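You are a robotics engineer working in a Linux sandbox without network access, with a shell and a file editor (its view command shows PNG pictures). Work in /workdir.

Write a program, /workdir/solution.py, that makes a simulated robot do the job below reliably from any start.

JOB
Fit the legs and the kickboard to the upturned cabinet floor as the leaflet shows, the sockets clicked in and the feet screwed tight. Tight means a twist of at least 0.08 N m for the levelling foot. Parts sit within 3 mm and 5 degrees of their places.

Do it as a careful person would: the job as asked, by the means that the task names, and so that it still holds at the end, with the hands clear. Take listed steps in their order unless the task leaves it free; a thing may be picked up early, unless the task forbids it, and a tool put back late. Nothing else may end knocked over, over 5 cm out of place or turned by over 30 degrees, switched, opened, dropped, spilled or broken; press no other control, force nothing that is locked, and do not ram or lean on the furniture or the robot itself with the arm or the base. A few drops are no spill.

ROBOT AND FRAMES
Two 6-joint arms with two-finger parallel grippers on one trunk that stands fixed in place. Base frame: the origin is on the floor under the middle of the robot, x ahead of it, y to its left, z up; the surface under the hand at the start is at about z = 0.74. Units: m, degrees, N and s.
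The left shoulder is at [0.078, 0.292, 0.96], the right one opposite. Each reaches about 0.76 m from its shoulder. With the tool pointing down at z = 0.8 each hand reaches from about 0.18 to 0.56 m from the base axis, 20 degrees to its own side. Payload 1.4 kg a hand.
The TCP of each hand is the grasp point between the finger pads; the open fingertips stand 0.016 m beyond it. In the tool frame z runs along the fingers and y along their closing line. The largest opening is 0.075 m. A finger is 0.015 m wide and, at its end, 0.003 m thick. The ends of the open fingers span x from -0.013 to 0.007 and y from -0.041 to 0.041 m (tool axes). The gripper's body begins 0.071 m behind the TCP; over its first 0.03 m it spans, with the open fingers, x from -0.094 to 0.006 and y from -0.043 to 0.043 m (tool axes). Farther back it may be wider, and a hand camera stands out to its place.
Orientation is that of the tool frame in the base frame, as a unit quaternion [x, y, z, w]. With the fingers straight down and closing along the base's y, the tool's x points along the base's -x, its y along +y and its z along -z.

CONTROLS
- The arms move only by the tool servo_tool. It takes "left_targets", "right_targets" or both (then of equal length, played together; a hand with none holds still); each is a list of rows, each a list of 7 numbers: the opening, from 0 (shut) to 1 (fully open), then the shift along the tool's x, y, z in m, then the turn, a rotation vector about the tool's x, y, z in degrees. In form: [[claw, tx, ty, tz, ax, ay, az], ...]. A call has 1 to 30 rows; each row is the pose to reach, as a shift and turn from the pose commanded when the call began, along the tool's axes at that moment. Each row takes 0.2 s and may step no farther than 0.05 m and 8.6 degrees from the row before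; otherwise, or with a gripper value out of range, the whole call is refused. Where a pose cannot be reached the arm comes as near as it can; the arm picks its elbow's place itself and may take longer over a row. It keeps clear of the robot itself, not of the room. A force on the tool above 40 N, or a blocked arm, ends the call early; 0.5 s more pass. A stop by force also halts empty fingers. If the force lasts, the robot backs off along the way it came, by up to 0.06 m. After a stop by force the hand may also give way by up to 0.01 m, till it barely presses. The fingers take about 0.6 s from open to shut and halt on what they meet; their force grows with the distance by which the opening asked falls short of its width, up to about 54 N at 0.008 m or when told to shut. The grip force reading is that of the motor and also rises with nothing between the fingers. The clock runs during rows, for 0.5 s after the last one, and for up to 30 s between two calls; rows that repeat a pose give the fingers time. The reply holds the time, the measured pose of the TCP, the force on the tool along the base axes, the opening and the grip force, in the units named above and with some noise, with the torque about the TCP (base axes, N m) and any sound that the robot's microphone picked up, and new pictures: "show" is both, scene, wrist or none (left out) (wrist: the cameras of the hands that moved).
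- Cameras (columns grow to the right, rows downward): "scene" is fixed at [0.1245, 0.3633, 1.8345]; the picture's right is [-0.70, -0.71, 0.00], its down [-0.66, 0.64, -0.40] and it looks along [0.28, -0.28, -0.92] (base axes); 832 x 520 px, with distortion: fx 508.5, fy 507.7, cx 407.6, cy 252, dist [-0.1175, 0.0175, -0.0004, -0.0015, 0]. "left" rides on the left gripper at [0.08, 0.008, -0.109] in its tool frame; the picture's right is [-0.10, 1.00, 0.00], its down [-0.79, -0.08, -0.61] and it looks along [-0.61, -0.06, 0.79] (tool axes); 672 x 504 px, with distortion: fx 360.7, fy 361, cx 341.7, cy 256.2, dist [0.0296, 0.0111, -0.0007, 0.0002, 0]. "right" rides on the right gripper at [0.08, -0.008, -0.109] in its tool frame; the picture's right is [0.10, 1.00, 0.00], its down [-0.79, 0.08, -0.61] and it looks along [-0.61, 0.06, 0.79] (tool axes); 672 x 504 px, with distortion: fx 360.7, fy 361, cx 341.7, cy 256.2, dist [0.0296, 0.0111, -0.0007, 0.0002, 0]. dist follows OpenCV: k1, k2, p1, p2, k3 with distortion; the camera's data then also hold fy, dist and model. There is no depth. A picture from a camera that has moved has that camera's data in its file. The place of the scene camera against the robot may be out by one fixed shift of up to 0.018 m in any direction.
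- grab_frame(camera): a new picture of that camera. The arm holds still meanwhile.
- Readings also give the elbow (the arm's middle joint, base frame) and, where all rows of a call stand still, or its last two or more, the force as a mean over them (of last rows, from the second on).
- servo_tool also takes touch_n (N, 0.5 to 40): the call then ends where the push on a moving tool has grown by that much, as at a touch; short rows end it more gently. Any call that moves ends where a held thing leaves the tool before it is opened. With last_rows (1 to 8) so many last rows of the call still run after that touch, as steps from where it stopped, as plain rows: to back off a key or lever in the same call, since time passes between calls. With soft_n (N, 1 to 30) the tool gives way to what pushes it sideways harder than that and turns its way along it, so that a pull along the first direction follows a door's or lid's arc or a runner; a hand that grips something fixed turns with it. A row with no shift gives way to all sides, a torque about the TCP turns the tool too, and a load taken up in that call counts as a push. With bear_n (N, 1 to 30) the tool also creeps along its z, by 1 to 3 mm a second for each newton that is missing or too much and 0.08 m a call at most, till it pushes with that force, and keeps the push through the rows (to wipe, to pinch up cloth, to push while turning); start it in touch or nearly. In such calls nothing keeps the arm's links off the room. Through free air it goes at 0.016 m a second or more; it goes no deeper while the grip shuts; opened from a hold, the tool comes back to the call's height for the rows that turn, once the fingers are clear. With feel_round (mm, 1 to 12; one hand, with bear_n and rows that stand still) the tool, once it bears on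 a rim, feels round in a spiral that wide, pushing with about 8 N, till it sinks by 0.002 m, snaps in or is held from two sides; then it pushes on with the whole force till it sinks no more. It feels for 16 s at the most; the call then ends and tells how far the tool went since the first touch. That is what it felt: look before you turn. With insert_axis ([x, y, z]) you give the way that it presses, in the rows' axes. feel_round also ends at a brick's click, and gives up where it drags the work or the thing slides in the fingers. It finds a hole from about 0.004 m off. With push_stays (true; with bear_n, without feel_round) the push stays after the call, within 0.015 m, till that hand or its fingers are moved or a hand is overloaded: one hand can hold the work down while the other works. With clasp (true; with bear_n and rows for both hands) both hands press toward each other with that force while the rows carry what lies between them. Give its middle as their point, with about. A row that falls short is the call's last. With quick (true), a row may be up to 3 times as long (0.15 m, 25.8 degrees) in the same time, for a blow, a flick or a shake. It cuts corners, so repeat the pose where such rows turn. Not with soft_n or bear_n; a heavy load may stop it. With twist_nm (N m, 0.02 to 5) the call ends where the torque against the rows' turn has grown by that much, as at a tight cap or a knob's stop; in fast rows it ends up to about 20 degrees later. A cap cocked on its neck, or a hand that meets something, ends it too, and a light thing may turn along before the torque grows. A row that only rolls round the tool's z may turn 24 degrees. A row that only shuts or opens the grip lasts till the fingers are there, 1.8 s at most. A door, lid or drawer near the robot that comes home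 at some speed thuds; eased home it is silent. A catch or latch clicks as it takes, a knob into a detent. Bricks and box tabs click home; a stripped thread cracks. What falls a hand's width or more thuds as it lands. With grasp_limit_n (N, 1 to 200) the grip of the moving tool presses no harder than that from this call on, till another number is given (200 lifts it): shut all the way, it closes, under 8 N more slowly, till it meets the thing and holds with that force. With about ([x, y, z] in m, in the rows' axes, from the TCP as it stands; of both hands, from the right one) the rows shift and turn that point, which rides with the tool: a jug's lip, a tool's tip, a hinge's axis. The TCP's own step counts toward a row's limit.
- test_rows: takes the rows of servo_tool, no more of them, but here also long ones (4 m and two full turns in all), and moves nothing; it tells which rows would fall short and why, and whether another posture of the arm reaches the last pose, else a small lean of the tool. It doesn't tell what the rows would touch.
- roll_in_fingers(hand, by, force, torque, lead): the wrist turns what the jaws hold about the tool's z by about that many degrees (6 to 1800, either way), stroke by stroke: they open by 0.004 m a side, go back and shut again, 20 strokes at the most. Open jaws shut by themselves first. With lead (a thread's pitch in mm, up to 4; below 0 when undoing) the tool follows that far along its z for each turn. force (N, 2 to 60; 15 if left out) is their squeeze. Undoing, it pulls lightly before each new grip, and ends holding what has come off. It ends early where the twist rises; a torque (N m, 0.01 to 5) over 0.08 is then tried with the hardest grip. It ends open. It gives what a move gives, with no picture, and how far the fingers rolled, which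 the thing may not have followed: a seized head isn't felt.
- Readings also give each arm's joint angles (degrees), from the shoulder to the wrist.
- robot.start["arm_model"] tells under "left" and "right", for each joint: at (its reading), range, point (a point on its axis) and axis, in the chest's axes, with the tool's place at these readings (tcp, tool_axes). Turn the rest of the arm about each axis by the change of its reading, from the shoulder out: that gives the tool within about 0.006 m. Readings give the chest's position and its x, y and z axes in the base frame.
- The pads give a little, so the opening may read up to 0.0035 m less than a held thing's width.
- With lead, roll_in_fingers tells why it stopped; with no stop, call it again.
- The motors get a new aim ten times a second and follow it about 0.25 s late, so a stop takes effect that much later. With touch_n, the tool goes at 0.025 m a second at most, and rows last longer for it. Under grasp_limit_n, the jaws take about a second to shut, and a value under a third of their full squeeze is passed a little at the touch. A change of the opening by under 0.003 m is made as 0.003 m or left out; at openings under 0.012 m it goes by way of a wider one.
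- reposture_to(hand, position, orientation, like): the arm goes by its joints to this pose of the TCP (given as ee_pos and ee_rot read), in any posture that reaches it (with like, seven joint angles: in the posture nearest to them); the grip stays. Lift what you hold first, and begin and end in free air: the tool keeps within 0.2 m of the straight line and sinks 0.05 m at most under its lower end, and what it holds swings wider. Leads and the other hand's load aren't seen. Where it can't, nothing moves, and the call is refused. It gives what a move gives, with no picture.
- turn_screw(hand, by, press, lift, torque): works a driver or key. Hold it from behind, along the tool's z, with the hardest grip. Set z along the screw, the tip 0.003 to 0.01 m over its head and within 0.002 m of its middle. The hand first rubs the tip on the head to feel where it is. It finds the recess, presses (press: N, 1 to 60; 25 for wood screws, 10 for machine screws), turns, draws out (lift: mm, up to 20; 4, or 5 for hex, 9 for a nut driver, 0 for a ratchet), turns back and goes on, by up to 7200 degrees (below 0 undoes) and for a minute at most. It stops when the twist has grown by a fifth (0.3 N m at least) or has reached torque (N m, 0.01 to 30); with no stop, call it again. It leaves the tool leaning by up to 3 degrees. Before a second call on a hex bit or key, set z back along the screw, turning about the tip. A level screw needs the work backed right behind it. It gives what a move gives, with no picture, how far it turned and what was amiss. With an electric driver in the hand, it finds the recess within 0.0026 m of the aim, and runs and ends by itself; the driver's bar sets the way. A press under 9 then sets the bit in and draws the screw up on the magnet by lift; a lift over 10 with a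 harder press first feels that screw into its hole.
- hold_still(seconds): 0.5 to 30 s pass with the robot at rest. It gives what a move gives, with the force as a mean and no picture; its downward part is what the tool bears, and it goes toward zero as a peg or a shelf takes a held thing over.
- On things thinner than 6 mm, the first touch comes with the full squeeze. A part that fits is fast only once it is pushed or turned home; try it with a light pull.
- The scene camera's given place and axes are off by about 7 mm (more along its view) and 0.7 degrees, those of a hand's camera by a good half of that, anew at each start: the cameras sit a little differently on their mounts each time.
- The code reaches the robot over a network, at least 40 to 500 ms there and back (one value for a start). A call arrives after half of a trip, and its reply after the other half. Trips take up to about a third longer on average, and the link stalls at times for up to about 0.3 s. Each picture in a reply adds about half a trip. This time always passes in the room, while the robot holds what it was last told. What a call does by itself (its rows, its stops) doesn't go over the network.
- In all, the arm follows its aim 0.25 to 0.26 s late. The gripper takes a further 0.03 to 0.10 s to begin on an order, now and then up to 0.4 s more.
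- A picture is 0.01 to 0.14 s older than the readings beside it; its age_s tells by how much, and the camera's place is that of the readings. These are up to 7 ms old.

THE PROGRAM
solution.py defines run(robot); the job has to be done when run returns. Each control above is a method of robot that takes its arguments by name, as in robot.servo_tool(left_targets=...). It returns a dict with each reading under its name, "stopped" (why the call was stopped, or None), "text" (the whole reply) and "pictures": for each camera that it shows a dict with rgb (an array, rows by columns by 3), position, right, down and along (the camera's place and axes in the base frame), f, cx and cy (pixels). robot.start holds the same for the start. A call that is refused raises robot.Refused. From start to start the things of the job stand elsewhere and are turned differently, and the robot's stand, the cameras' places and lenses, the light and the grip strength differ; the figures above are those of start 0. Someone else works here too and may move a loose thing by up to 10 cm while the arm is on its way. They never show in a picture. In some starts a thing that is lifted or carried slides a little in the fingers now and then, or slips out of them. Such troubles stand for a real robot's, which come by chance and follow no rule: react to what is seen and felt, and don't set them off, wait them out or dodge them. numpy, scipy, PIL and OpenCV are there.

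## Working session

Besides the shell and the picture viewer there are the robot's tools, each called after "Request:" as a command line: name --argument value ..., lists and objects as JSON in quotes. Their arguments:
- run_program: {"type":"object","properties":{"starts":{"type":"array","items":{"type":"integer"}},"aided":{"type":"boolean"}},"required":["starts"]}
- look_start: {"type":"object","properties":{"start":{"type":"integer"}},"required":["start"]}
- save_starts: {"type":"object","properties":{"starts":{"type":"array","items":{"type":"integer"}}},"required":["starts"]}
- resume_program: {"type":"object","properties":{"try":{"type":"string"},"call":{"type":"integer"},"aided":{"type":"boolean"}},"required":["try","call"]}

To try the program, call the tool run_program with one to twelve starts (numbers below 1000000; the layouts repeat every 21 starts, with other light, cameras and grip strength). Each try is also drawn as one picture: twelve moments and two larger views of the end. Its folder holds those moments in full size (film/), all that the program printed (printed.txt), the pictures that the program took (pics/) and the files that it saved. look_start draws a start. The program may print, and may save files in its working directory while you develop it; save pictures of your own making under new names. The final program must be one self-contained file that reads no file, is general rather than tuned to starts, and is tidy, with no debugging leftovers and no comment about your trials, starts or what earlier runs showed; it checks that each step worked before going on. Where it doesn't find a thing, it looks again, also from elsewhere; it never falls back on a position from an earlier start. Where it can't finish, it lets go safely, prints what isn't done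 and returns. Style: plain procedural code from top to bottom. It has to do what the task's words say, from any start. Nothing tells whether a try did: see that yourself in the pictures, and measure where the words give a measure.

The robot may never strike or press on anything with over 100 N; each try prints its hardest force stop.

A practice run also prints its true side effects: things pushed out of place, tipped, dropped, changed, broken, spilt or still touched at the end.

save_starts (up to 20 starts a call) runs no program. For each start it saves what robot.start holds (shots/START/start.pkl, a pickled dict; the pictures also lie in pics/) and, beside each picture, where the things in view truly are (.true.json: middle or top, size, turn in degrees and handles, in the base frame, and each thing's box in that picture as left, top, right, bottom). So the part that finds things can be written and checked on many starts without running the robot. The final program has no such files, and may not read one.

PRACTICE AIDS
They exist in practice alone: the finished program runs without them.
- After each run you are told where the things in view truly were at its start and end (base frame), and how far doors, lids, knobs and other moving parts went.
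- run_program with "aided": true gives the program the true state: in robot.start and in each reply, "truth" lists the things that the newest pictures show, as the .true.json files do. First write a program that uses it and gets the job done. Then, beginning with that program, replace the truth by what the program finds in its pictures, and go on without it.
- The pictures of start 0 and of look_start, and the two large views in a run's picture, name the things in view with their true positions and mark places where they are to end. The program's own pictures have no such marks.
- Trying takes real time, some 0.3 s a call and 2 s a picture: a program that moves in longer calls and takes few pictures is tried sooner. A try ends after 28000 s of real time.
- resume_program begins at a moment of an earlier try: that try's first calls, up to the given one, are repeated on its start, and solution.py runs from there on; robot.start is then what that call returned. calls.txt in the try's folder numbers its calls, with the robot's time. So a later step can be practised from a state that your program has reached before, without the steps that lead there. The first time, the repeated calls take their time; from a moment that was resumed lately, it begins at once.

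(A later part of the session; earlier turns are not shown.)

```bash
cd /workdir; cat src/p60_planning.py src/p65_handling.py
```

```text
# ---------------------------------------------------------------- planning moves

PAD = np.array([-0.002, 0.0, 0.008])
# Per part: its width in the fingers, how low on it their tips may go, the least height of the
# pads' middle, how much higher the very tips still hold it, and the grip force.
HOLDS = {"socket": (0.046, 0.0185, 0.027, 0.008, 200), "leg": (0.032, 0.05, 0.06, 0.023, 200),
         "clip": (0.042, 0.003, 0.008, 0.003, 22), "foot": (0.053, 0.042, 0.052, 0.009, 200),
         "board": (0.016, 0.093, 0.1, 0.0, 200)}
# Per part: its height over the floor when it is home, how far above that it enters, and how
# far off it may be there.
FITS = {"socket": (-0.010, 0.010, 0.0013), "leg": (0.0057, 0.0223, 0.002),
        "clip": (0.028, 0.073, 0.0013), "foot": (0.0703, 0.030, 0.002),
        "board": (0.0, 0.032, 0.002)}
# Per part: in how many turns it fits, the most that the hand may slant while fitting it, and the
# most strain.
LIMITS = {"socket": (4, 29, 0.2), "leg": (4, 41, 0.34), "clip": (1, 41, 0.34),
          "foot": (12, 41, 0.34), "board": (1, 91, 0.9)}
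SIDE_REST = {"socket": 105 * DEG, "leg": 90 * DEG, "foot": 71 * DEG}


def open_width(kind):
    return float(np.clip(HOLDS[kind][0] + 0.02, 0.045, WIDEST))


def grip_choices(kind):
    """Rows of yaw, pitch, shift (mm), whether only the tips hold, and what the choice costs."""
    if kind == "board":
        return [(yaw, pitch, shift, 0, (shift / 240) ** 2) for yaw, pitch, shift in
                product((0, 180), range(-90, 91, 3), range(-150, 151, 10))]
    yaws = [yaw for yaw in np.arange(0, 360, 7.5) if kind != "clip" or abs(yaw % 180 - 90) < 38]
    pitches = range(-40, 61, 4) if kind == "clip" else range(-135, 136, 5)
    rows = [(yaw, pitch, 0, 0, 0.0) for yaw, pitch in product(yaws, pitches)]
    for shift, cost, least in ((0, 0.06, 0), (8, 0.09, 0), (15, 0.14, 0), (-6, 0.2, 50), (-10, 0.3, 55)):
        rows += [(yaw, pitch, shift, 1, cost) for yaw, pitch in product(yaws, range(least, 76, 3))]
    return rows


def grips_of(kind):
    """Tool poses, in a part's frame, that hold it, and their costs."""
    width, low, middle, spare, _ = HOLDS[kind]
    yaw, pitch, shift, shallow, cost = np.array(grip_choices(kind), float).T
    turns = hand_turn(yaw * DEG, pitch * DEG)
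    depth = -(turns @ (np.array([(-0.010, 0, 0.016), (0.007, 0, 0.016)]) - PAD).T)[:, 2].min(1)
    pads = np.c_[MM * shift * np.cos(yaw * DEG), MM * shift * np.sin(yaw * DEG),
                 np.maximum(low + depth, middle) + shallow * spare]
    grips = frame(turns, pads) @ frame(place=-PAD)
    balls = hand_balls(width + 0.004)
    gap = distance_to({"kind": kind, "pose": np.eye(4)}, apply(grips, balls[:, :3])) - balls[:, 3]
    good = (gap.min(1) > 0) & (gap[:, -len(BODY_BALLS):].min(1) > 0.003)
    return grips[good], cost[good]


GRIPS = {kind: grips_of(kind) for kind in HOLDS}


def home_of(kind, seat, turn=0.0):
    """A part's fitted pose in the floor's frame."""
    place = np.array([0, 0.0985, 0]) if kind == "board" else SEATS[seat]
    return frame(rot_z(turn), place + FITS[kind][0] * UP)


def backed_off(tools, distance):
    """Tool poses drawn back, halfway between straight up and along the fingers."""
    return shifted(tools, distance * unit(UP - tools[..., :3, 2]))


def strain(hand, tools, opening, things, rise=0.035, slack=0.0):
    """What it costs the hand to work at each tool pose and over it; infinite where it can't.

    With a slack of 1, the margins that a plan keeps may be used up.
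    """
    shape, tools = tools.shape[:-2], tools.reshape(-1, 4, 4)
    cost = np.full(len(tools), np.inf)
    keep = np.nonzero(leeway(joints_for(hand, tools)) > (1.5 - 3.5 * slack) * DEG)[0]
    q, above = joints_for(hand, tools[keep]), joints_for(hand, shifted(tools[keep], rise * UP))
    gap = np.where(leeway(above) > -(1 + 3.5 * slack) * DEG, 1.0, -1.0)
    for postures in (q, joints_for(hand, backed_off(tools[keep], 0.025)), above):
        clear = np.nonzero(gap > -0.003 * slack)[0]
        for part in np.array_split(clear, len(clear) // 4000 + 1) if len(clear) else []:
            gap[part] = np.minimum(gap[part], clearance(hand, postures[part], opening, things))
    pads, wrist = apply(tools[keep], PAD), chain(hand, q)[1][:, 3:5, :2]
    total = (np.linalg.norm(wrist - pads[:, None, :2], axis=-1).sum(1) + 0.02 * np.abs(q[:, 5])
             + 0.03 * np.maximum(1 - leeway(q) / (10 * DEG), 0)
             + 0.5 * np.maximum(48 * DEG - np.minimum(q, above)[:, 2], 0))
    for failed in WORLD["failed"]:
        total += 0.08 * ((np.linalg.norm(pads - failed[:3, 3], axis=1) < 0.06)
                         & ((tools[keep, :3, :3] * failed[:3, :3]).sum((1, 2)) > 2.9))
    cost[keep] = np.where(gap > -0.003 * slack, total + 25 * np.maximum(0.007 - gap, 0), np.inf)
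    return cost.reshape(shape)


def turns_of(kind):
    return np.arange(LIMITS[kind][0]) * 2 * np.pi / LIMITS[kind][0]


def seat_costs(hand, thing, seat, grips, slack=0.0):
    """Per turn of the part and grip, the cost of fitting it at a seat."""
    kind = thing["kind"]
    things = [t for t in obstacles(thing) if t.get("seat") != seat or kind in ("leg", "board")]
    upright = grips[:, 2, 2] < -np.cos((LIMITS[kind][1] + 8 * slack) * DEG)
    costs = np.full((LIMITS[kind][0], len(grips)), np.inf)
    tools = (WORLD["floor"]["pose"] @ home_of(kind, seat, turns_of(kind)))[:, None] @ grips[upright]
    costs[:, upright] = strain(hand, tools, open_width(kind), things, FITS[kind][1] + 0.012, slack)
    return np.where(costs < LIMITS[kind][2] + 0.25 * slack, costs, np.inf)


def pick_costs(hand, thing, poses, grips, slack=0.0):
    """Per pose of a part and grip, the cost of taking it up or putting it down there."""
    tools = poses[..., None, :, :] @ grips
    slant = np.abs(tools[..., 2, 1])
    level = slant < np.sin((8 + 12 * slack) * DEG)
    costs = np.full(level.shape, np.inf)
    costs[level] = 0.4 * strain(hand, tools[level], open_width(thing["kind"]), obstacles(thing),
                                slack=slack)
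    return costs + 0.4 * slant


def takings(thing):
    """The poses in which a part can be taken; the board's top may be drawn near in its stand."""
    pose = thing["pose"]
    if not any(distance_to(stand, pose[:3, 3]) < 0 for stand in things_of("stand")):
        return pose[None]
    pivot = frame(place=0.012 * UP)
    leans = frame(rot_x(np.sign(pose[0, 1]) * np.array([0, 3, 6]) * DEG))
    return standing(pose, pose[2, 3]) @ pivot @ leans @ inverse(pivot)


def picks_of(thing):
    """Per hand and grip, the cost of taking a part from where it is."""
    grips, costs = GRIPS[thing["kind"]]
    return {hand: pick_costs(hand, thing, takings(thing), grips).min(0) + costs for hand in HANDS}


def fits_of(thing, seat):
    """Per hand and grip, the cost of fitting a part at a seat."""
    grips, costs = GRIPS[thing["kind"]]
    firm = costs < 0.1
    fits = {hand: np.full(len(grips), np.inf) for hand in HANDS}
    for hand in HANDS:
        fits[hand][firm] = seat_costs(hand, thing, seat, grips[firm]).min(0) + 7 * costs[firm]
    return fits


def is_fallen(thing):
    return tilt_of(thing["pose"]) > 20 * DEG


def board_rests(board):
    """Poses in which the board can stand free on the table, the roomiest first."""
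    poses = frame(rot_z(np.arange(0, 360, 15) * DEG)[:, None], level_grid(*AREA, 0.04).reshape(-1, 3))
    poses = poses.reshape(-1, 4, 4)
    ends = apply(poses, [(-0.17, 0, 0), (0.17, 0, 0)])[..., :2]
    poses = poses[(ends @ WORLD["ground"][:, :2].T + WORLD["ground"][:, 2]).max((1, 2)) < 0.01]
    spine = apply(poses, box(np.linspace(-0.17, 0.17, 12), [0], (0.01, 0.06)))
    gap = np.min([distance_to(t, spine).min(1) - 0.02 * (t["kind"] in COUNTS)
                  for t in obstacles(board) + [TRUNK]], 0)
    order = np.argsort(-np.minimum(gap, 0.08) + WORLD["random"].uniform(0, 0.02, len(gap)))
    return poses[order[gap[order] > 0.025][:500]]


def rest_poses(thing):
    """Poses in which a part can be put down: the small ones on the cabinet floor's free middle."""
    kind, pose = thing["kind"], thing["pose"]
    if kind == "board":
        return board_rests(thing)
    spots = apply(WORLD["floor"]["pose"], box((-0.035, 0.035), (-0.075, -0.025, 0.025, 0.075), [0]))
    for other in obstacles(thing, WORLD["floor"]):
        spots = spots[distance_to(other, spots + 0.02 * UP) > 0.045]
    tilts = [np.eye(3)]
    if is_fallen(thing) and kind in SIDE_REST:
        tilts.append(rot_x(SIDE_REST[kind]) @ rot_z(np.arctan2(pose[2, 0], pose[2, 1])))
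    poses = np.array([resting(kind, rot_z(yaw * DEG) @ tilt)
                      for tilt in tilts for yaw in range(0, 360, 15)])
    poses = shifted(poses, -middle_of({"kind": kind, "pose": poses}) * (1, 1, 0))
    return shifted(poses, spots[:, None]).reshape(-1, 4, 4)


def some_of(costs, count):
    """Indices of some cheap choices, not all alike."""
    order = np.argsort(costs + WORLD["random"].uniform(0, 0.06, len(costs)))[:count]
    return order[np.isfinite(costs[order])]


def staged_plan(thing, picks, fits):
    """The first move of the cheapest way to a seat that puts the part down on the way."""
    poses, (grips, costs) = rest_poses(thing), GRIPS[thing["kind"]]
    level = (np.abs((thing["pose"] @ grips)[:, 2, 1]) < np.sin(4 * DEG)) & (costs == 0)
    chosen = {hand: np.unique(np.concatenate([some_of(picks[hand], 60), some_of(fits[hand], 90),
                                              np.nonzero(level & is_fallen(thing))[0]]))
              for hand in HANDS}
    rests = {hand: pick_costs(hand, thing, poses, grips[chosen[hand]]) for hand in HANDS}
    to_go = np.full(len(poses), np.inf)
    for _ in range(3):
        onward = {hand: np.minimum(fits[hand][chosen[hand]], 0.3 + (rests[hand] + to_go[:, None])
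                                   .min(0, initial=np.inf)) + costs[chosen[hand]] for hand in HANDS}
        to_go = np.min([(rests[hand] + onward[hand]).min(1, initial=np.inf) for hand in HANDS], 0)
    plan, least = None, np.inf
    for hand in HANDS:
        total = picks[hand][chosen[hand]] + rests[hand] + to_go[:, None]
        if total.min(initial=np.inf) < least:
            least, (pose, grip) = total.min(), peak(-total)
            plan = {"hand": hand, "thing": thing, "seat": None, "pose": poses[pose],
                    "grip": grips[chosen[hand][grip]]}
    return plan


def plan_move(things, seats):
    """The next move: share the parts out to the seats, and serve the farthest seat first."""
    picks = [picks_of(thing) for thing in things]
    fits = [fits_of(things[0], seat) for seat in seats]
    direct = np.array([[[pick[hand] + fit[hand] for hand in HANDS] for fit in fits] for pick in picks])
    staged = np.array([[0.7 + min(min(pick[hand].min() for hand in HANDS), 5)] for pick in picks])
    table = np.minimum(direct.min((2, 3)), staged)
    ahead = apply(WORLD["floor"]["pose"], SEATS[seats])[:, 0]
    for i, j in sorted(zip(*linear_sum_assignment(table)), key=lambda pair: -ahead[pair[1]]):
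        plan = staged_plan(things[i], picks[i], fits[j]) if staged[i, 0] <= table[i, j] < 5 else None
        if plan:
            return plan
        if np.isfinite(direct[i, j].min()):
            side, grip = peak(-direct[i, j])
            return {"hand": HANDS[side], "thing": things[i], "seat": seats[j],
                    "grip": GRIPS[things[i]["kind"]][0][grip]}
    return None


def clearing_plan(things, seats):
    """A move that takes away what keeps the hands from these parts."""
    everything = WORLD["things"]
    middles = np.array([middle_of(thing) for thing in things])
    loose = [t for t in obstacles(*things) if t["kind"] in COUNTS and "seat" not in t]
    for blocker in sorted(loose, key=lambda t: distance_to(t, middles).min())[:4]:
        WORLD["things"] = obstacles(blocker)
        freed = plan_move(things, seats)
        WORLD["things"] = everything
        plan = freed and staged_plan(blocker, picks_of(blocker), fits_of(blocker, 2))
        if plan:
            return plan
    return None


# ---------------------------------------------------------------- taking parts up and putting them down

SURE = {"socket": 0.82, "leg": 0.82, "clip": 0.72, "foot": 0.72}


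def measure(view, thing, slack, reaches=(22, 11, 5, 3, 2)):
    fit = fit_turned([view], thing, slack, reaches)
    dbg_fit("m", [view], [thing], drawn(thing), fit)  #D
    return fit


def standing(pose, height):
    return frame(rot_z(yaw_of(pose)), (*pose[:2, 3], height))


def sight_part(view, thing, reaches=(22, 11, 5, 3, 2)):
    """Where a view has a part that is at rest."""
    fit = measure(view, thing, slack_of(thing) * (2, 2, 2, 1, 1, 1), reaches)
    if fit["share"] < 0.55:
        raise RuntimeError("a %s isn't where it was" % thing["kind"])
    return fit["pose"]


def holds(hand, kind):
    return abs(ARMS[hand]["opening"] + 0.001 - HOLDS[kind][0]) < (0.008 if kind == "foot" else 0.005)


def grasp(hand, kind, force):
    set_claw(hand, 0.0, 6, grasp_limit_n=force)
    dbg_arm("shut", hand)  #D
    if not holds(hand, kind):
        set_claw(hand, open_width(kind))
        raise RuntimeError("the fingers missed the %s" % kind)


def follow_up(planned, seen, kind):
    """The planned pose of a part, put where it is seen; a round one keeps its turn."""
    if kind in ("clip", "board"):
        return seen
    axis = np.cross(planned[:3, 2], seen[:3, 2])
    return frame(turn_of(axis) @ planned[:3, :3], seen[:3, 3])


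def pick(plan):
    """Take a part up, looking at it on the way down. Tells whether it was where the plan had it."""
    hand, thing, grip = plan["hand"], plan["thing"], plan["grip"]
    kind, planned, poses = thing["kind"], thing["pose"], takings(thing)
    lean = inverse(planned) @ poses[pick_costs(hand, thing, poses, grip[None])[:, 0].argmin()]
    park(other_hand(hand))
    reply = travel(hand, joints_for(hand, backed_off(planned @ lean @ grip, 0.05)),
                   claw=open_width(kind) / WIDEST, rest=2, show="wrist")
    seen = planned if kind == "board" else sight_part(hand_view(hand, reply), thing)
    thing["pose"] = frame(seen[:3, :3], (*seen[:2, 3], planned[2, 3]))
    change = step_between(planned, thing["pose"])
    turned = abs(wrap(change[5], 2 * np.pi / LIMITS[kind][0])) > 12 * DEG
    if np.linalg.norm(change[:3]) > 0.007 or (turned and kind != "foot" and not is_fallen(thing)):
        return False
    tool = follow_up(planned, seen, kind) @ lean @ grip
    unhindered(hand, glide(hand, backed_off(tool, 0.02), 0.3, rest=0))
    for _ in range(4):
        view = hand_view(hand, run_in(hand, joints_for(hand, tool), show="wrist"))
        if kind != "board":
            seen = sight_part(view, dict(thing, pose=seen), (14, 6, 3, 2))
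        tool = follow_up(planned, seen, kind) @ lean @ grip
        dbg_arm("at grasp", hand, tool)  #D
        if np.linalg.norm((inverse(tool) @ tool_now(hand))[:3, 3] * (1, 0.6, 1)) < 0.003:
            break
    grasp(hand, kind, HOLDS[kind][4])
    held = inverse(tool_now(hand)) @ seen @ lean
    held[1, 3] -= apply(held, apply(grip, PAD))[1]
    ARMS[hand]["held"] = {"thing": thing, "grip": held}
    unhindered(hand, glide(hand, raised(hand, 0.045 if kind == "board" else 0.035), 0.25))
    return True


def raised(hand, rise):
    """The tool's pose drawn up, or back where the arm doesn't reach so far."""
    tool = tool_now(hand)
    return next((pose for pose in (shifted(tool, rise * UP), backed_off(tool, rise),
                                   shifted(tool, rise / 2 * UP))
                 if leeway(joints_for(hand, pose)) > -4 * DEG), tool)


def part_now(hand):
    return tool_now(hand) @ ARMS[hand]["held"]["grip"]


def tool_for(hand, part):
    return part @ inverse(ARMS[hand]["held"]["grip"])


def over(pose, height):
    return shifted(pose, np.multiply.outer(height, UP))


def height_over(hand, pose):
    return part_now(hand)[2, 3] - pose[2, 3]


def measure_grip(view, search=True):
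    """Find how the part sits in the fingers; it may have slid or swung. Tells if it was found."""
    held = ARMS[view["hand"]]["held"]
    kind, fits = held["thing"]["kind"], []
    slides = np.arange(0, 0.043 if kind == "leg" else 0.015, 0.007)
    for swing, slide in product((0, 10, -10, 20, -20), slides) if search else [(0, 0)]:
        pose = view["tool"] @ frame(rot_y(swing * DEG)) @ held["grip"]
        thing = {"kind": kind, "pose": shifted(pose, -slide * UP)}
        fits.append(measure(view, thing, np.r_[0.004, 0.004, 0.004, 0.04, 0.04, 0.05]))
        if fits[-1]["share"] > SURE[kind]:
            break
    fit = max(fits, key=lambda fit: fit["share"])
    found = fit["share"] > SURE[kind] - 0.2 * search
    if found:
        held["grip"] = inverse(view["tool"]) @ fit["pose"]
    return found


def showing_place(hand, part):
    """A posture near to that pose of the held part, where its outline shows best."""
    held = ARMS[hand]["held"]
    shifts = np.vstack([prism(circle(0.06, 10), 0, 0.015), prism(circle(0.03, 5), 0.02, 0.05)])
    postures = joints_for(hand, tool_for(hand, shifted(part, shifts)))
    scores = np.minimum(room(hand, postures) - 0.012, np.minimum(leeway(postures) + 2 * DEG, 0))
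    for k in np.nonzero(scores == 0)[0]:
        view = view_from(hand, postures[k])
        thing = {"kind": held["thing"]["kind"], "pose": view["tool"] @ held["grip"]}
        channels = visible_edges(view, [thing], drawn(), 10)[2]
        scores[k] = (1 / (channels ** 2).sum(1)).sum() * (1 - 4 * shifts[k, 2])
    return postures[scores.argmax()]


def show_part(hand, near):
    """Measure the held part near a pose."""
    kind = ARMS[hand]["held"]["thing"]["kind"]
    view = hand_view(hand, travel(hand, showing_place(hand, near), rest=2, show="wrist"))
    if not holds(hand, kind) or not measure_grip(view):
        raise RuntimeError("the %s isn't in the fingers as it was" % kind)


def lower(hand, pose, height, force, side=0.0, step=0.002, **options):
    """Take the held part down to a height over a pose, with a push of that force."""
    kind, start = ARMS[hand]["held"]["thing"]["kind"], height_over(hand, pose)
    heights = np.linspace(start, height, int(abs(start - height) / step) + 3)[1:]
    postures = joints_for(hand, tool_for(hand, over(pose, heights)))
    load = jacobian(hand, postures[-1], pose[:3, 3])[:3].T @ (side - force * UP)
    reply = follow(hand, postures, 1.0, load=load, free=False, rest=2, **options)
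    dbg_part("lower %.0f %s" % (height / MM, force), hand, pose)  #D
    if not holds(hand, kind):
        raise RuntimeError("the %s has left the fingers" % kind)
    return reply


def let_go(hand):
    """Open without strain on the part, and draw the hand up. Returns the view from there."""
    thing = ARMS[hand]["held"]["thing"]
    thing["pose"], ARMS[hand]["held"] = part_now(hand), None
    follow(hand, posture(hand), free=False)
    goal = raised(hand, 0.045)
    set_claw(hand, open_width(thing["kind"]))
    dbg_arm("open", hand)  #D
    return hand_view(hand, unhindered(hand, glide(hand, goal, 0.4, rest=2, show="wrist")))


def best_rest(hand, wanted=None):
    """The wanted pose for putting the held part down, unless another suits the grip far better."""
    held = ARMS[hand]["held"]
    poses = rest_poses(dict(held["thing"], pose=part_now(hand)))
    poses = poses if wanted is None else np.concatenate([wanted[None], poses])
    costs = pick_costs(hand, held["thing"], poses, inverse(held["grip"])[None], 1.0)[:, 0]
    if wanted is not None:
        costs += 0.3 * np.linalg.norm(poses - wanted, axis=(1, 2)) ** 0.5
    if not np.isfinite(costs.min(initial=np.inf)):
        raise RuntimeError("there is no place to put the %s down" % held["thing"]["kind"])
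    return poses[costs.argmin()]


def put_down(hand, wanted=None):
    """Set the held part down, to take it anew."""
    thing = ARMS[hand]["held"]["thing"]
    pose = best_rest(hand, wanted)
    if thing["kind"] == "board":
        show_board(hand, over(pose, 0.05), [])
    else:
        show_part(hand, over(pose, 0.04))
    pose = best_rest(hand, pose)
    travel(hand, joints_for(hand, tool_for(hand, over(pose, 0.025))), 0.6)
    run_in(hand, joints_for(hand, tool_for(hand, over(pose, 0.005))))
    for height in (-0.001, -0.003):
        lower(hand, pose, height, 0)
    view = let_go(hand)
    thing["pose"] = frame(pose[:3, :3], (*thing["pose"][:2, 3], pose[2, 3]))
    if thing["kind"] == "board":
        view = hand_view(other_hand(hand))
    seen = sight_part(view, thing)
    thing["pose"] = frame(seen[:3, :3], (*seen[:2, 3], pose[2, 3]))
```

```bash
cd /workdir; cat src/p70_fitting.py src/p80_board.py src/p90_run.py; cat hooks.py; cat build.py
```

```text
# ---------------------------------------------------------------- fitting the small parts

THREAD = 0.012
PITCH = 0.004
# Per part: the heights over home and the pushes by which it goes down, once it has entered.
WAYS_DOWN = {"socket": [(-0.0005, force) for force in (8, 16, 22, 28, 33)],
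             "leg": [(0.002, 0), (-0.001, 4)], "clip": [(0.03, 0), (0.005, 0), (-0.001, 4)],
             "foot": [(THREAD + 0.008, 0), (THREAD + 0.002, 0), (THREAD - 0.002, 0)]}


def fitted(kind, seat):
    return next((t for t in things_of(kind) if t.get("seat") == seat), None)


def floor_near(view, seat, others):
    """The floor's pose as a view has it, weighted toward one seat."""
    things = floor_things(WORLD["floor"]["pose"])
    things.insert(0, things.pop(seat + 1))
    things += [t for t in obstacles() if "seat" in t and t["kind"] in ("socket", "leg")]
    others = drawn(WORLD["floor"], *things) + others
    fit = fit_edges([view], things, others, np.r_[0.006, 0.006, 0.002, 0.005, 0.005, 0.02],
                    (10, 5, 3, 2))
    dbg_fit("floor", [view], things, others, fit)  #D
    if fit["share"] < 0.55 or fit["count"] < 25:
        raise RuntimeError("the cabinet floor isn't where it was")
    move_floor(standing(fit["pose"], FLOOR_TOP) @ frame(place=-SEATS[seat]))
    return fit["pose"] @ frame(place=-SEATS[seat])


def sight_home(view, seat, target):
    """The held part's fitted pose as a view has it; target gives it in the floor's frame."""
    held = ARMS[view["hand"]]["held"]
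    held["thing"]["pose"] = view["tool"] @ held["grip"]
    return floor_near(view, seat, [held["thing"]]) @ target


def best_target(hand, seat):
    """The held part's fitted pose in the floor's frame, turned as suits the grip."""
    held = ARMS[hand]["held"]
    kind = held["thing"]["kind"]
    costs = seat_costs(hand, held["thing"], seat, inverse(held["grip"])[None], 1.0)[:, 0]
    if not np.isfinite(costs.min()):
        raise RuntimeError("the %s can't be fitted as it is held" % kind)
    return home_of(kind, seat, turns_of(kind)[costs.argmin()])


def line_up(hand, seat):
    """Measure the held part beside its seat and bring it over that. Returns its target."""
    rim = FITS[ARMS[hand]["held"]["thing"]["kind"]][1]
    show_part(hand, over(WORLD["floor"]["pose"] @ best_target(hand, seat), rim + 0.018))
    target = best_target(hand, seat)
    waiting = tool_for(hand, over(WORLD["floor"]["pose"] @ target, rim + 0.016))
    if leeway(joints_for(hand, waiting)) > -4 * DEG:
        travel(hand, joints_for(hand, waiting), 0.6, rest=0)
    return target


def hover(hand, seat, target, home):
    """Bring the held part to just over the rim. Returns its fitted pose and whether it is true.

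    The second joint alone lets the part down the last bit, so the part waits on that joint's arc.
    """
    kind = ARMS[hand]["held"]["thing"]["kind"]
    rim = over(home, FITS[kind][1])
    drop = jacobian(hand, posture(hand), rim[:3, 3])[:3, 1]
    drop /= -drop[2]
    reply = run_in(hand, joints_for(hand, tool_for(hand, shifted(rim, -0.0025 * drop))), show="wrist")
    for trims in range(4):
        view = hand_view(hand, reply)
        if kind == "socket":
            measure_grip(view, False)
        home = sight_home(view, seat, target)
        place = part_now(hand)[:3, 3]
        miss = place - over(home, FITS[kind][1])[:3, 3]
        height, miss = miss[2], miss + miss[2] * drop
        dbg("hover", kind, trims, height / MM, (miss / MM).round(1))  #D
        if height < 0.005 and np.linalg.norm(miss) < FITS[kind][2]:
            return home, True
        if trims == 3 or not 0.0005 < height < 0.005 or np.linalg.norm(miss) > 0.005:
            return home, False
        reply = trim(hand, place, miss, show="wrist")


def enter(hand, seat, target):
    """Let the held part down on its seat until it sinks in. Returns its fitted pose, if it does."""
    kind = ARMS[hand]["held"]["thing"]["kind"]
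    rim, depth = FITS[kind][1], 0.005 if kind == "socket" else 0.008
    home = WORLD["floor"]["pose"] @ target
    for attempt in range(4):
        home, true = hover(hand, seat, target, home)
        if not true:
            continue
        follow(hand, posture(hand) + (0, 0.7 * DEG, 0, 0, 0, 0), free=False)
        dbg_part("dropped", hand, over(home, rim))  #D
        view = hand_view(hand, lower(hand, home, rim - depth, 0, show="wrist"))
        home = sight_home(view, seat, target)
        miss = apply(inverse(over(home, rim)), part_now(hand)[:3, 3])
        dbg_part("landed %d" % attempt, hand, over(home, rim))  #D
        if miss[2] < -0.4 * depth or (kind == "socket" and np.hypot(*miss[:2]) < 0.0008):
            return home
    return None


def push_home(hand, seat, target, home):
    """Take a part that has entered all the way down. Tells whether it got there."""
    kind = ARMS[hand]["held"]["thing"]["kind"]
    WORLD["sounds"] = ""
    for height, force in WAYS_DOWN[kind]:
        lower(hand, home, height, force)
        if kind == "socket" and "snap" in WORLD["sounds"]:
            return True
    for _ in range(3):
        view = hand_view(hand, follow(hand, posture(hand), free=False, show="wrist"))
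        measure_grip(view, False)
        home = sight_home(view, seat, target)
        miss = step_between(over(home, THREAD * (kind == "foot")), part_now(hand))
        dbg("pushed", kind, mmd(miss))  #D
        if miss[2] < (0.0012 if kind == "socket" else 0.004) and (kind != "clip" or abs(miss[5]) < 2 * DEG):
            return True
        lower(hand, home, *WAYS_DOWN[kind][-1])
    return False


def seated_pose(kind, seat, pose):
    """A part's pose on its seat, if a measured pose in the floor's frame is about that."""
    home = home_of(kind, seat, yaw_of(pose) - (wrap(yaw_of(pose), np.pi / 2) if kind in ("socket", "leg") else 0))
    miss = pose[:3, 3] - home[:3, 3]
    dbg("seated?", kind, mmd(step_between(home, pose)), yaw_of(pose) / DEG)  #D
    if np.hypot(*miss[:2]) > 0.005 or tilt_of(pose) > 6 * DEG or miss[2] > 0.005 + THREAD * (kind == "foot"):
        return None
    return WORLD["floor"]["pose"] @ over(home, np.clip(miss[2], 0, THREAD * (kind == "foot")))


def fit_part(hand, seat):
    """Fit the held part, and see that it stays."""
    thing = ARMS[hand]["held"]["thing"]
    kind = thing["kind"]
    for _ in range(4):
        target = line_up(hand, seat)
        home = enter(hand, seat, target)
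        if home is not None and push_home(hand, seat, target, home):
            break
        rise = FITS[kind][1] + 0.018 - height_over(hand, WORLD["floor"]["pose"] @ target)
        unhindered(hand, glide(hand, raised(hand, max(rise, 0.005)), 0.2))
    else:
        raise RuntimeError("the %s doesn't go into its place" % kind)
    view = let_go(hand)
    floor = floor_near(view, seat, [])
    thing["pose"] = over(floor @ target, THREAD * (kind == "foot"))
    fit = measure(view, thing, spread(3, 3), (10, 5, 3, 2))
    pose = seated_pose(kind, seat, inverse(floor) @ fit["pose"])
    dbg_truth(kind, thing["pose"][:2, 3])  #D
    if fit["share"] < 0.5 or pose is None:
        raise RuntimeError("the %s hasn't stayed in its place" % kind)
    thing.update(seat=seat, pose=pose)


# ---------------------------------------------------------------- screwing the feet in

KNOB = 0.055


def widest_stroke(hand, top, things):
    """Tool turns for the widest clockwise stroke about a foot, with as little pitch as will do."""
    bearing = bearing_of(hand, top)
    best, most = [], 0
    for pitch in np.arange(0, 42, 4) * DEG:
        turns = hand_turn(bearing + np.arange(78, -79, -6) * DEG, pitch)
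        tools = frame(turns, top) @ frame(place=-PAD)
        labels, count = ndimage.label(strain(hand, tools, WIDEST, things, 0.012) < 0.4)
        for label in range(1, count + 1):
            worth = (labels == label).sum() * np.exp(-pitch / (45 * DEG))
            if worth > most:
                best, most = turns[labels == label], worth
    return most, hand, best


def sight_foot(view, foot):
    """Measure how far a foot has yet to go in."""
    seat = foot["seat"]
    fit = measure(view, foot, np.r_[0.003, 0.003, 0.003, 0.02, 0.02, 0.3], (14, 6, 3, 2))
    if fit["share"] < 0.5:
        raise RuntimeError("a foot isn't where it was")
    home = WORLD["floor"]["pose"] @ home_of("foot", seat)
    height = fit["pose"][2, 3] - home[2, 3]
    foot["pose"] = over(standing(fit["pose"], home[2, 3]), np.clip(height, 0, THREAD))
    dbg("foot height", height / MM)  #D
    dbg_truth("foot", home[:2, 3])  #D
    return height


def resists(hand, top):
    """Twist the held foot a little further with the hardest grip. Tells whether it stays behind."""
    set_claw(hand, 0.0, 6, grasp_limit_n=200)
    goal = frame(rot_z(-4 * DEG), top) @ shifted(tool_now(hand), -top)
    follow(hand, joints_for(hand, goal), free=False, rest=3)
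    short = step_between(goal, tool_now(hand))[5]
    dbg_arm("twist", hand, goal)  #D
    follow(hand, posture(hand), free=False)
    return short > 1.5 * DEG


def screw_tight(foot):
    """Turn a foot in by its knob, stroke by stroke, until it is down and tight."""
    top = apply(foot["pose"], KNOB * UP)
    things = obstacles(foot, fitted("leg", foot["seat"]))
    _, hand, turns = max((widest_stroke(hand, top - THREAD * UP, things) for hand in HANDS),
                         key=lambda stroke: stroke[0])
    if len(turns) < 5:
        raise RuntimeError("no hand has room to turn a foot")
    dbg("STROKE", hand, len(turns), np.arccos(-turns[0][2, 2]) / DEG)  #D
    park(other_hand(hand))
    above = backed_off(frame(turns[len(turns) // 2], top) @ frame(place=-PAD), 0.03)
    reply = travel(hand, joints_for(hand, above), claw=1.0, rest=2, show="wrist")
    sight_foot(hand_view(hand, reply), foot)
    reached = len(turns) // 2
    for _ in range(int(1500 / (6 * len(turns) - 12)) + 4):
        tools = frame(turns, apply(foot["pose"], KNOB * UP)) @ frame(place=-PAD)
        reply = follow(hand, joints_for(hand, tools[reached::-1]), rest=2, show="wrist")
        height = sight_foot(hand_view(hand, unhindered(hand, reply)), foot)
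        grasp(hand, "foot", 15)
        sink = np.minimum(PITCH * np.arange(len(turns)) / 60, max(height, 0))
        reply = follow(hand, joints_for(hand, over(tools, -sink)), free=False, rest=2, twist_nm=0.15)
        dbg_arm("turned", hand, tools[-1])  #D
        reached = int((turns * tool_now(hand)[:3, :3]).sum((1, 2)).argmax())
        foot["pose"] = over(foot["pose"], -sink[reached])
        if reply["stopped"] and height - sink[reached] < 0.003:
            foot["tight"] = resists(hand, apply(foot["pose"], KNOB * UP))
        set_claw(hand, WIDEST)
        if foot.get("tight"):
            unhindered(hand, glide(hand, raised(hand, 0.03), 0.4))
            foot["pose"] = WORLD["floor"]["pose"] @ home_of("foot", foot["seat"])
            return
    raise RuntimeError("a foot doesn't get tight")


# ---------------------------------------------------------------- the kickboard

RAILS = np.array([(-0.115, -0.01, 0.022), (0.115, -0.01, 0.022)])


def best_lookout(hand, groups, points):
    """A clear posture from which the camera measures groups of things best at these points."""
    postures = lookouts(hand, points.mean(0), (0.2, 0.45), 4000)
    postures = postures[room(hand, postures) > 0.04][:50]
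    doubts = []
    for q in postures:
        view, doubt = view_from(hand, q), 0.0
        for group in groups:
            others = drawn(*sum(groups, []), WORLD["floor"]) + sum(
                (other for other in groups if other is not group), [])
            edges, normals, _ = visible_edges(view, group, others, 4, 8.0)
            rows = edge_rows(view, edges, normals, points.mean(0))
            spreads = np.linalg.inv(rows.T @ rows + np.diag(spread(20, 5) ** -2))
            for point in points - points.mean(0):
                carry = np.c_[np.eye(3), np.cross(point, np.eye(3))]
                doubt += np.trace(carry @ spreads @ carry.T)
        doubts.append(doubt)
    if not doubts:
        raise RuntimeError("the %s camera has no place to look from" % hand)
    dbg("lookout", len(doubts), np.sqrt(np.sort(doubts)[:3] / len(points)) / MM)  #D
    return postures[np.argmin(doubts)]


def floor_group():
    return floor_things(WORLD["floor"]["pose"]) + [
        t for t in obstacles() if "seat" in t and t["kind"] in ("socket", "leg")]


def sight_board(view, pose, with_floor):
    """The board's pose as a view has it; with the floor in view too, it is set against that."""
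    board = {"kind": "board", "pose": pose}
    fits = []
    for sag in (0, 4, -4, 8, -8):
        fits.append(measure(view, dict(board, pose=pose @ frame(rot_y(sag * DEG))), spread(10, 4)))
        if fits[-1]["share"] > 0.68:
            break
    fit = max(fits, key=lambda fit: fit["share"])
    if fit["share"] < 0.5:
        raise RuntimeError("the board isn't where it should be")
    if not with_floor:
        return fit["pose"]
    floor = floor_near(view, 2, [dict(board, pose=fit["pose"])])
    return WORLD["floor"]["pose"] @ inverse(floor) @ fit["pose"]


def watch_board(hand, with_floor=True):
    """Measure the held board with the other hand's camera."""
    if not holds(hand, "board"):
        raise RuntimeError("the board has left the fingers")
    pose = sight_board(hand_view(other_hand(hand)), part_now(hand), with_floor)
    ARMS[hand]["held"]["grip"] = inverse(tool_now(hand)) @ pose


def show_board(hand, pose, groups):
    """Carry the board to a pose, and have the other hand's camera watch it."""
    park(other_hand(hand))
    travel(hand, joints_for(hand, tool_for(hand, pose)), 0.4)
    board = {"kind": "board", "pose": part_now(hand)}
    lookout = best_lookout(other_hand(hand), [[board]] + groups, apply(pose, RAILS))
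    travel(other_hand(hand), lookout, rest=2)
    watch_board(hand, bool(groups))


def rail_misses(pose, target):
    """How far each of the board's rails is from its place, in the floor's axes."""
    return apply(inverse(WORLD["floor"]["pose"]) @ pose, RAILS) - apply(target, RAILS)


def slide_on(hand, target):
    """Lean the board on the clips' heads and let its rails down over them. Tells if both went."""
    for _ in range(6):
        waiting = WORLD["floor"]["pose"] @ shifted(target, (0, 0.005, FITS["board"][1]))
        run_in(hand, joints_for(hand, tool_for(hand, waiting)))
        watch_board(hand)
        miss = rail_misses(part_now(hand), target)
        dbg("waiting", (miss / MM).round(1).tolist())  #D
        if abs(miss[:, 0].mean()) < 0.002 and np.ptp(miss[:, 1:], axis=0).max() < 0.004:
            break
    for height, push in ((0.028, 0), (0.022, 0), (0.016, 0), (0.011, 0), (0.005, 0), (-0.001, 2)):
        floor = WORLD["floor"]["pose"]
        lower(hand, floor @ target, height, push, -1.5 * floor[:3, 1] * (height > 0.01), 0.001)
        watch_board(hand)
        miss = rail_misses(part_now(hand), target)
        dbg("sliding", height / MM, (miss / MM).round(1).tolist())  #D
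        if miss[:, 2].max() > max(height + 0.007, 0.016):
            return False
    return miss[:, 2].max() < 0.004 and np.abs(miss[:, 1]).max() < 0.003


def fit_board(hand):
    """Slide the held board down on the clips, and see that it stays."""
    board, target = ARMS[hand]["held"]["thing"], best_target(hand, 0)
    show_board(hand, WORLD["floor"]["pose"] @ shifted(target, (0, 0.02, 0.045)), [floor_group()])
    for _ in range(5):
        if slide_on(hand, target):
            break
        lower(hand, WORLD["floor"]["pose"] @ target, FITS["board"][1] + 0.006, 0)
        watch_board(hand)
    else:
        raise RuntimeError("the board doesn't go down on the clips")
    let_go(hand)
    pose, board["pose"] = board["pose"], shifted(board["pose"], -UP)
    board["pose"] = sight_board(hand_view(other_hand(hand)), pose, True)
    dbg("board", (rail_misses(board["pose"], target) / MM).round(1).tolist())  #D
    if np.abs(rail_misses(board["pose"], target)).max() > 0.004:
        raise RuntimeError("the board hasn't stayed in its place")
    board["seat"] = 0


# ---------------------------------------------------------------- the job

STEPS = {"socket": (0, 1, 2, 3), "leg": (0, 1, 2, 3), "clip": (2, 3), "foot": (0, 1, 2, 3),
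         "board": (0,)}


def glance():
    """Take the floor's place from the first pictures, if they show it."""
    for hand in HANDS:
        view = hand_view(hand, WORLD["reply"])
        fit = None if WORLD["floor"] else sight_floor(view)
        if fit:
            know_floor(view, fit)


def take_stock():
    """Calibrate the arms, if they aren't yet, and find all things anew."""
    for hand in HANDS:
        if not ARMS[hand]["calibrated"]:
            park(other_hand(hand))
            calibration_tour(hand)
    survey()


def free_seats(kind):
    return [seat for seat in STEPS[kind] if not fitted(kind, seat)]


def loose_feet():
    return [foot for foot in things_of("foot") if "seat" in foot and not foot.get("tight")]


def next_step():
    """Do the next thing that the leaflet asks for."""
    if loose_feet():
        screw_tight(loose_feet()[0])
        return
    kind = next(kind for kind in STEPS if free_seats(kind))
    things = [thing for thing in things_of(kind) if "seat" not in thing]
    if not things:
        raise RuntimeError("a %s isn't to be found" % kind)
    plan = plan_move(things, free_seats(kind)) or clearing_plan(things, free_seats(kind))
    if not plan:
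        raise RuntimeError("no hand can take a %s to its place" % kind)
    dbg_plan(plan)  #D
    if not pick(plan):
        return
    if plan["seat"] is None:
        put_down(plan["hand"], plan["pose"])
    elif kind == "board":
        fit_board(plan["hand"])
    else:
        fit_part(plan["hand"], plan["seat"])


def set_aside(hand):
    """Put down what the hand still holds: in a good place, or else straight below."""
    kind = ARMS[hand]["held"]["thing"]["kind"]
    try:
        glide(hand, raised(hand, 0.02), 0.3)
        put_down(hand)
    except RuntimeError:
        if ARMS[hand]["held"] and holds(hand, kind):
            lowest = apply(part_now(hand), corners(kind))[:, 2].min()
            glide(hand, shifted(tool_now(hand), (TABLE - lowest) * UP), 0.2, free=False, touch_n=4)


def empty_hands():
    for hand, arm in ARMS.items():
        if arm["held"] and holds(hand, arm["held"]["thing"]["kind"]):
            set_aside(hand)
        arm["held"] = None
        if arm["claw"] < 0.5:
            set_claw(hand, min(max(arm["opening"] + 0.02, 0.045), WIDEST))
            glide(hand, raised(hand, 0.04), 0.3)


def undone():
    missing = ["%d x %s not fitted" % (len(free_seats(kind)), kind) for kind in STEPS if free_seats(kind)]
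    return missing + ["a foot not tight"] * len(loose_feet())


def run(robot):
    begin(robot)
    glance()
    dbg_resume(robot)  #D
    troubles = 0
    for _ in range(90):
        try:
            if not WORLD["known"]:
                empty_hands()
                take_stock()
            dbg_state("step")  #D
            next_step()
        except (RuntimeError, robot.Refused) as trouble:
            print("Trouble: %s." % trouble)
            dbg("TROUBLE", trouble)  #D
            WORLD["failed"] += [tool_now(hand) for hand in HANDS]
            WORLD["known"], troubles = False, troubles + 1
        if troubles > 12 or not undone():
            break
    try:
        empty_hands()
        for hand in HANDS:
            park(hand)
    except (RuntimeError, robot.Refused) as trouble:
        print("The hands aren't clear: %s." % trouble)
    print("Not done: " + ", ".join(undone()) + "." if undone() else "All parts are fitted.")
import pickle as _pk, time as _time, traceback as _tb, os as _os
np.set_printoptions(suppress=True,linewidth=250,precision=2)
cv2.setNumThreads(1)
_OUT=open('out.txt','w'); _LOG=open('log.pkl','wb'); _N=[0,0]; _os.makedirs('fits',exist_ok=True)
def dbg(*a):
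    _OUT.write('%d %.0fs '%(_N[0],WORLD['reply']['clock'])+' '.join('%g'%round(x,2) if isinstance(x,float) else str(x) for x in a)+'\n'); _OUT.flush()
def mmd(step): return np.r_[np.asarray(step[:3])/MM,np.asarray(step[3:])/DEG].round(1)
_KNOWN=('_ee_pos','_ee_rot','_wrist_force','_mean force','_wrist_torque','_opening','_grasp_force','_joint angles','_elbow',' z of')
class _Proxy:
    def __init__(s,r):
        s.r=r; s.start=r.start; s.Refused=r.Refused
        _pk.dump(('start',{a:({c:{x:y for x,y in p.items() if x!='rgb'} for c,p in b.items()} if a=='pictures' else b) for a,b in r.start.items()}),_LOG)
    def __getattr__(s,name):
        def f(**k):
            r=getattr(s.r,name)(**k); _N[0]+=1
            for c,p in r.get('pictures',{}).items(): p['call']=(_N[0],c)
            slim={a:({c:{x:y for x,y in p.items() if x!='rgb'} for c,p in b.items()} if a=='pictures' else b) for a,b in r.items()}
            _pk.dump(('call',_N[0],name,k,slim),_LOG); _LOG.flush()
            ex={a:b for a,b in r.items() if not a.endswith(_KNOWN) and a not in ('text','clock','truth','pictures','chest position','chest axes','stops so far') and b is not None}
            if ex: dbg('!',name,ex)
            return r
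        return f
_make_view=make_view
def make_view(picture,pose,white):
    v=_make_view(picture,pose,white); v['call']=picture.get('call'); v['white']=np.array(white); return v
def slim_view(v): return {k:x for k,x in v.items() if k!='rgb'}
def _draw(view,things,others,size=300):
    pts,n,c=visible_edges(view,list(things),list(others),2,2.0); U=project(view,pts)
    im=(255*np.clip(view['rgb']*.85,0,1)**.6).astype(np.uint8)
    m=project(view,apply(things[0]['pose'],np.vstack([p['points'] for p in SHAPES[things[0]['kind']]]))); m=np.clip(m,0,im.shape[1::-1]); lo,hi=m.min(0),m.max(0); c=(lo+hi)/2; half=max(hi-lo)/2+15
    if half>150: size*=2
    scale=size/2/half; o=c-half
    im=cv2.warpAffine(im,np.array([[scale,0,-o[0]*scale],[0,scale,-o[1]*scale]]),(size,size),flags=cv2.INTER_CUBIC)
    for u in (U-o)*scale: cv2.circle(im,(int(u[0]*16),int(u[1]*16)),10,(255,0,0),-1,cv2.LINE_AA,4)
    return np.ascontiguousarray(im[::-1,::-1]) if view.get('hand') else im
def dbg_fit(tag,views,things,others,fit):
    ch=fit['pose']@inverse(things[0]['pose']); placed=[{'kind':t['kind'],'pose':ch@t['pose']} for t in things]
    sd=np.sqrt(np.diag(np.linalg.inv(fit['info']+np.diag(spread(50,20)**-2.))))
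    dbg('fit',tag,things[0]['kind'],'%.2f'%fit['share'],fit['count'],'d',mmd(step_between(things[0]['pose'],fit['pose'])),'sd',mmd(sd),'at',(fit['pose'][:3,3]/MM).round(1),'%.1f'%(yaw_of(fit['pose'])/DEG),'%.1f'%(tilt_of(fit['pose'])/DEG))
    _pk.dump(('fit',_N[0],tag,[slim_view(v) for v in views],[dict(t) for t in things],[dict(t) for t in others],fit),_LOG); _LOG.flush()
    _N[1]+=1; im=_draw(views[-1],placed,others); cv2.putText(im,'%d %s %.2f'%(_N[0],tag,fit['share']),(3,14),0,.45,(255,255,0),1)
    cv2.imwrite('fits/%04d_%03d_%s_%s.jpg'%(_N[0],_N[1],tag,things[0]['kind']),im[...,::-1])
def dbg_arm(tag,hand,goal=None):
    a=ARMS[hand]; r=WORLD['reply']; T=tool_now(hand)
    dbg(tag,hand[0],'tcp',(T[:3,3]/MM).round(1),*(['err',mmd(step_between(goal,T))] if goal is not None else []),'lag',((a['aim']-a['q'])/DEG).round(1),'F',np.round(r.get(hand+'_mean force',r[hand+'_wrist_force']),1),'T',r[hand+'_wrist_torque'],'o',round(a['opening']/MM,1),r[hand+'_grasp_force'])
def dbg_state(tag=''):
    arms={h:dict(a,picture={k:v for k,v in a['picture'].items() if k!='rgb'}) for h,a in ARMS.items()}
    _pk.dump(('state',_N[0],_pk.dumps(({k:v for k,v in WORLD.items() if k not in ('robot','reply','views')},arms,STANCE)),tag),_LOG); _LOG.flush(); dbg('STATE',tag)
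_STATE=None
def restore(robot):
    import base64
    w,a,st=_pk.loads(base64.b64decode(_STATE[1])); _N[0]=_STATE[0]; WORLD.update(w,robot=robot,reply=robot.start,views=[]); ARMS.update(a); STANCE.update(st)
    for x in ARMS.values(): x['picture']['rgb']=np.zeros((504,672,3),np.uint8)
    dbg('RESUMED')
def _logged(run):
    def wrapped(robot):
        t=_time.process_time()
        try: run(_Proxy(robot))
        except Exception: _OUT.write(_tb.format_exc()); print('CRASH',_tb.format_exc()[-100:])
        dbg_state(); _OUT.write('cpu %.0f s\n'%(_time.process_time()-t)); _OUT.flush()
    return wrapped
_KINDS={'cabinet leg':'leg','leg socket':'socket','levelling foot':'foot','plinth clip':'clip','cabinet floor':'floor','green kickboard':'board'}
def truth_things(reply):
    out=[]
    tr=reply['truth']
    for t in tr:
        k=_KINDS.get(t['name'])
        if not k: continue
        T=frame(rot_z(t['yaw']*DEG),[*t['centre'][:2],t['foot_top_z'][0]])
        if k=='floor': T[2,3]=.756
        if k=='board': T=T@frame(place=(0,.0045,0))
        if k=='clip': T=T@frame(place=(0,-.0115,0))
        out.append({'kind':k,'pose':T,'tilt':t['tilt']})
    return out
def dbg_truth(kind,near,reply=None):
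    r=reply or WORLD['reply']
    if 'truth' not in r: return
    c=[t for t in r['truth'] if _KINDS.get(t['name'])==kind]
    if c:
        t=min(c,key=lambda t:np.linalg.norm(np.array(t['centre'][:2])-near[:2])); dbg('   truth',kind,t['centre'],t['foot_top_z'],'yaw',t['yaw'],'tilt',t['tilt'])
def dbg_part(tag,hand,T):
    a=ARMS[hand]; r=WORLD['reply']
    dbg(tag,'err',*mmd(step_between(T,part_now(hand))),'lag',*((a['aim']-a['q'])/DEG).round(1),'F',*np.round(r.get(hand+'_mean force',r[hand+'_wrist_force']),0),'T',*r[hand+'_wrist_torque'])
def dbg_views(views):
    _pk.dump(('views',_N[0],[slim_view(v) for v in views]),_LOG); _LOG.flush()
def dbg_world():
    dbg('WORLD',' '.join('%s%s%s'%(t['kind'],(middle_of(t)/MM).round().astype(int).tolist(),'' if tilt_of(t['pose'])<.1 else 't%.0f'%(tilt_of(t['pose'])/DEG)) for t in WORLD['things'] if 'seat' not in t))
def dbg_plan(p):
    t=p['thing']; T=t['pose']@p['grip']
    dbg('PLAN',t['kind'],(middle_of(t)/MM).round(),'tilt %.0f'%(tilt_of(t['pose'])/DEG),p['hand'],'seat',p['seat'],'slant %.0f'%(np.arccos(-T[2,2])/DEG),'pad',(apply(p['grip'],PAD)/MM).round(),(joints_for(p['hand'],T)/DEG).round(),*([] if p['seat'] is not None else ['to',(p['pose'][:3,3]/MM).round(),'tilt %.0f'%(tilt_of(p['pose'])/DEG)]))
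def dbg_resume(robot):
    if _STATE: restore(robot)
import sys,glob,re,pickle,base64
# build.py release | build.py dev [extra.py ..] [RUN:CALL]
src=''.join(open(f).read() for f in sorted(glob.glob('/workdir/src/p*.py')))
if sys.argv[1]=='release':
    src=''.join(l for l in src.splitlines(True) if not l.rstrip().endswith('#D')).rstrip()+'\n'
else:
    src+='\n'+open('/workdir/hooks.py').read()
    for a in sys.argv[2:]:
        if a.startswith('W:'):
            _,w,n=a.split(':'); src+='\n_STATE=(%d,%r)\n'%(int(n),base64.b64encode(open(f'/workdir/tmp/world{w}.pkl','rb').read()))
        elif ':' in a:
            run,n=a.split(':'); f=open(f'/workdir/runs/{run}/log.pkl','rb')
            while True:
                l=pickle.load(f)
                if l[0]=='state' and l[1]==int(n): break
            src+='\n_STATE=(%d,%r)\n'%(l[1],base64.b64encode(l[2]))
        else: src+='\n'+open(a).read()
    src+='\nrun=_logged(run)\n'
compile(src,'solution.py','exec'); open('/workdir/solution.py','w').write(src); print(len(src.splitlines()),'lines')
```

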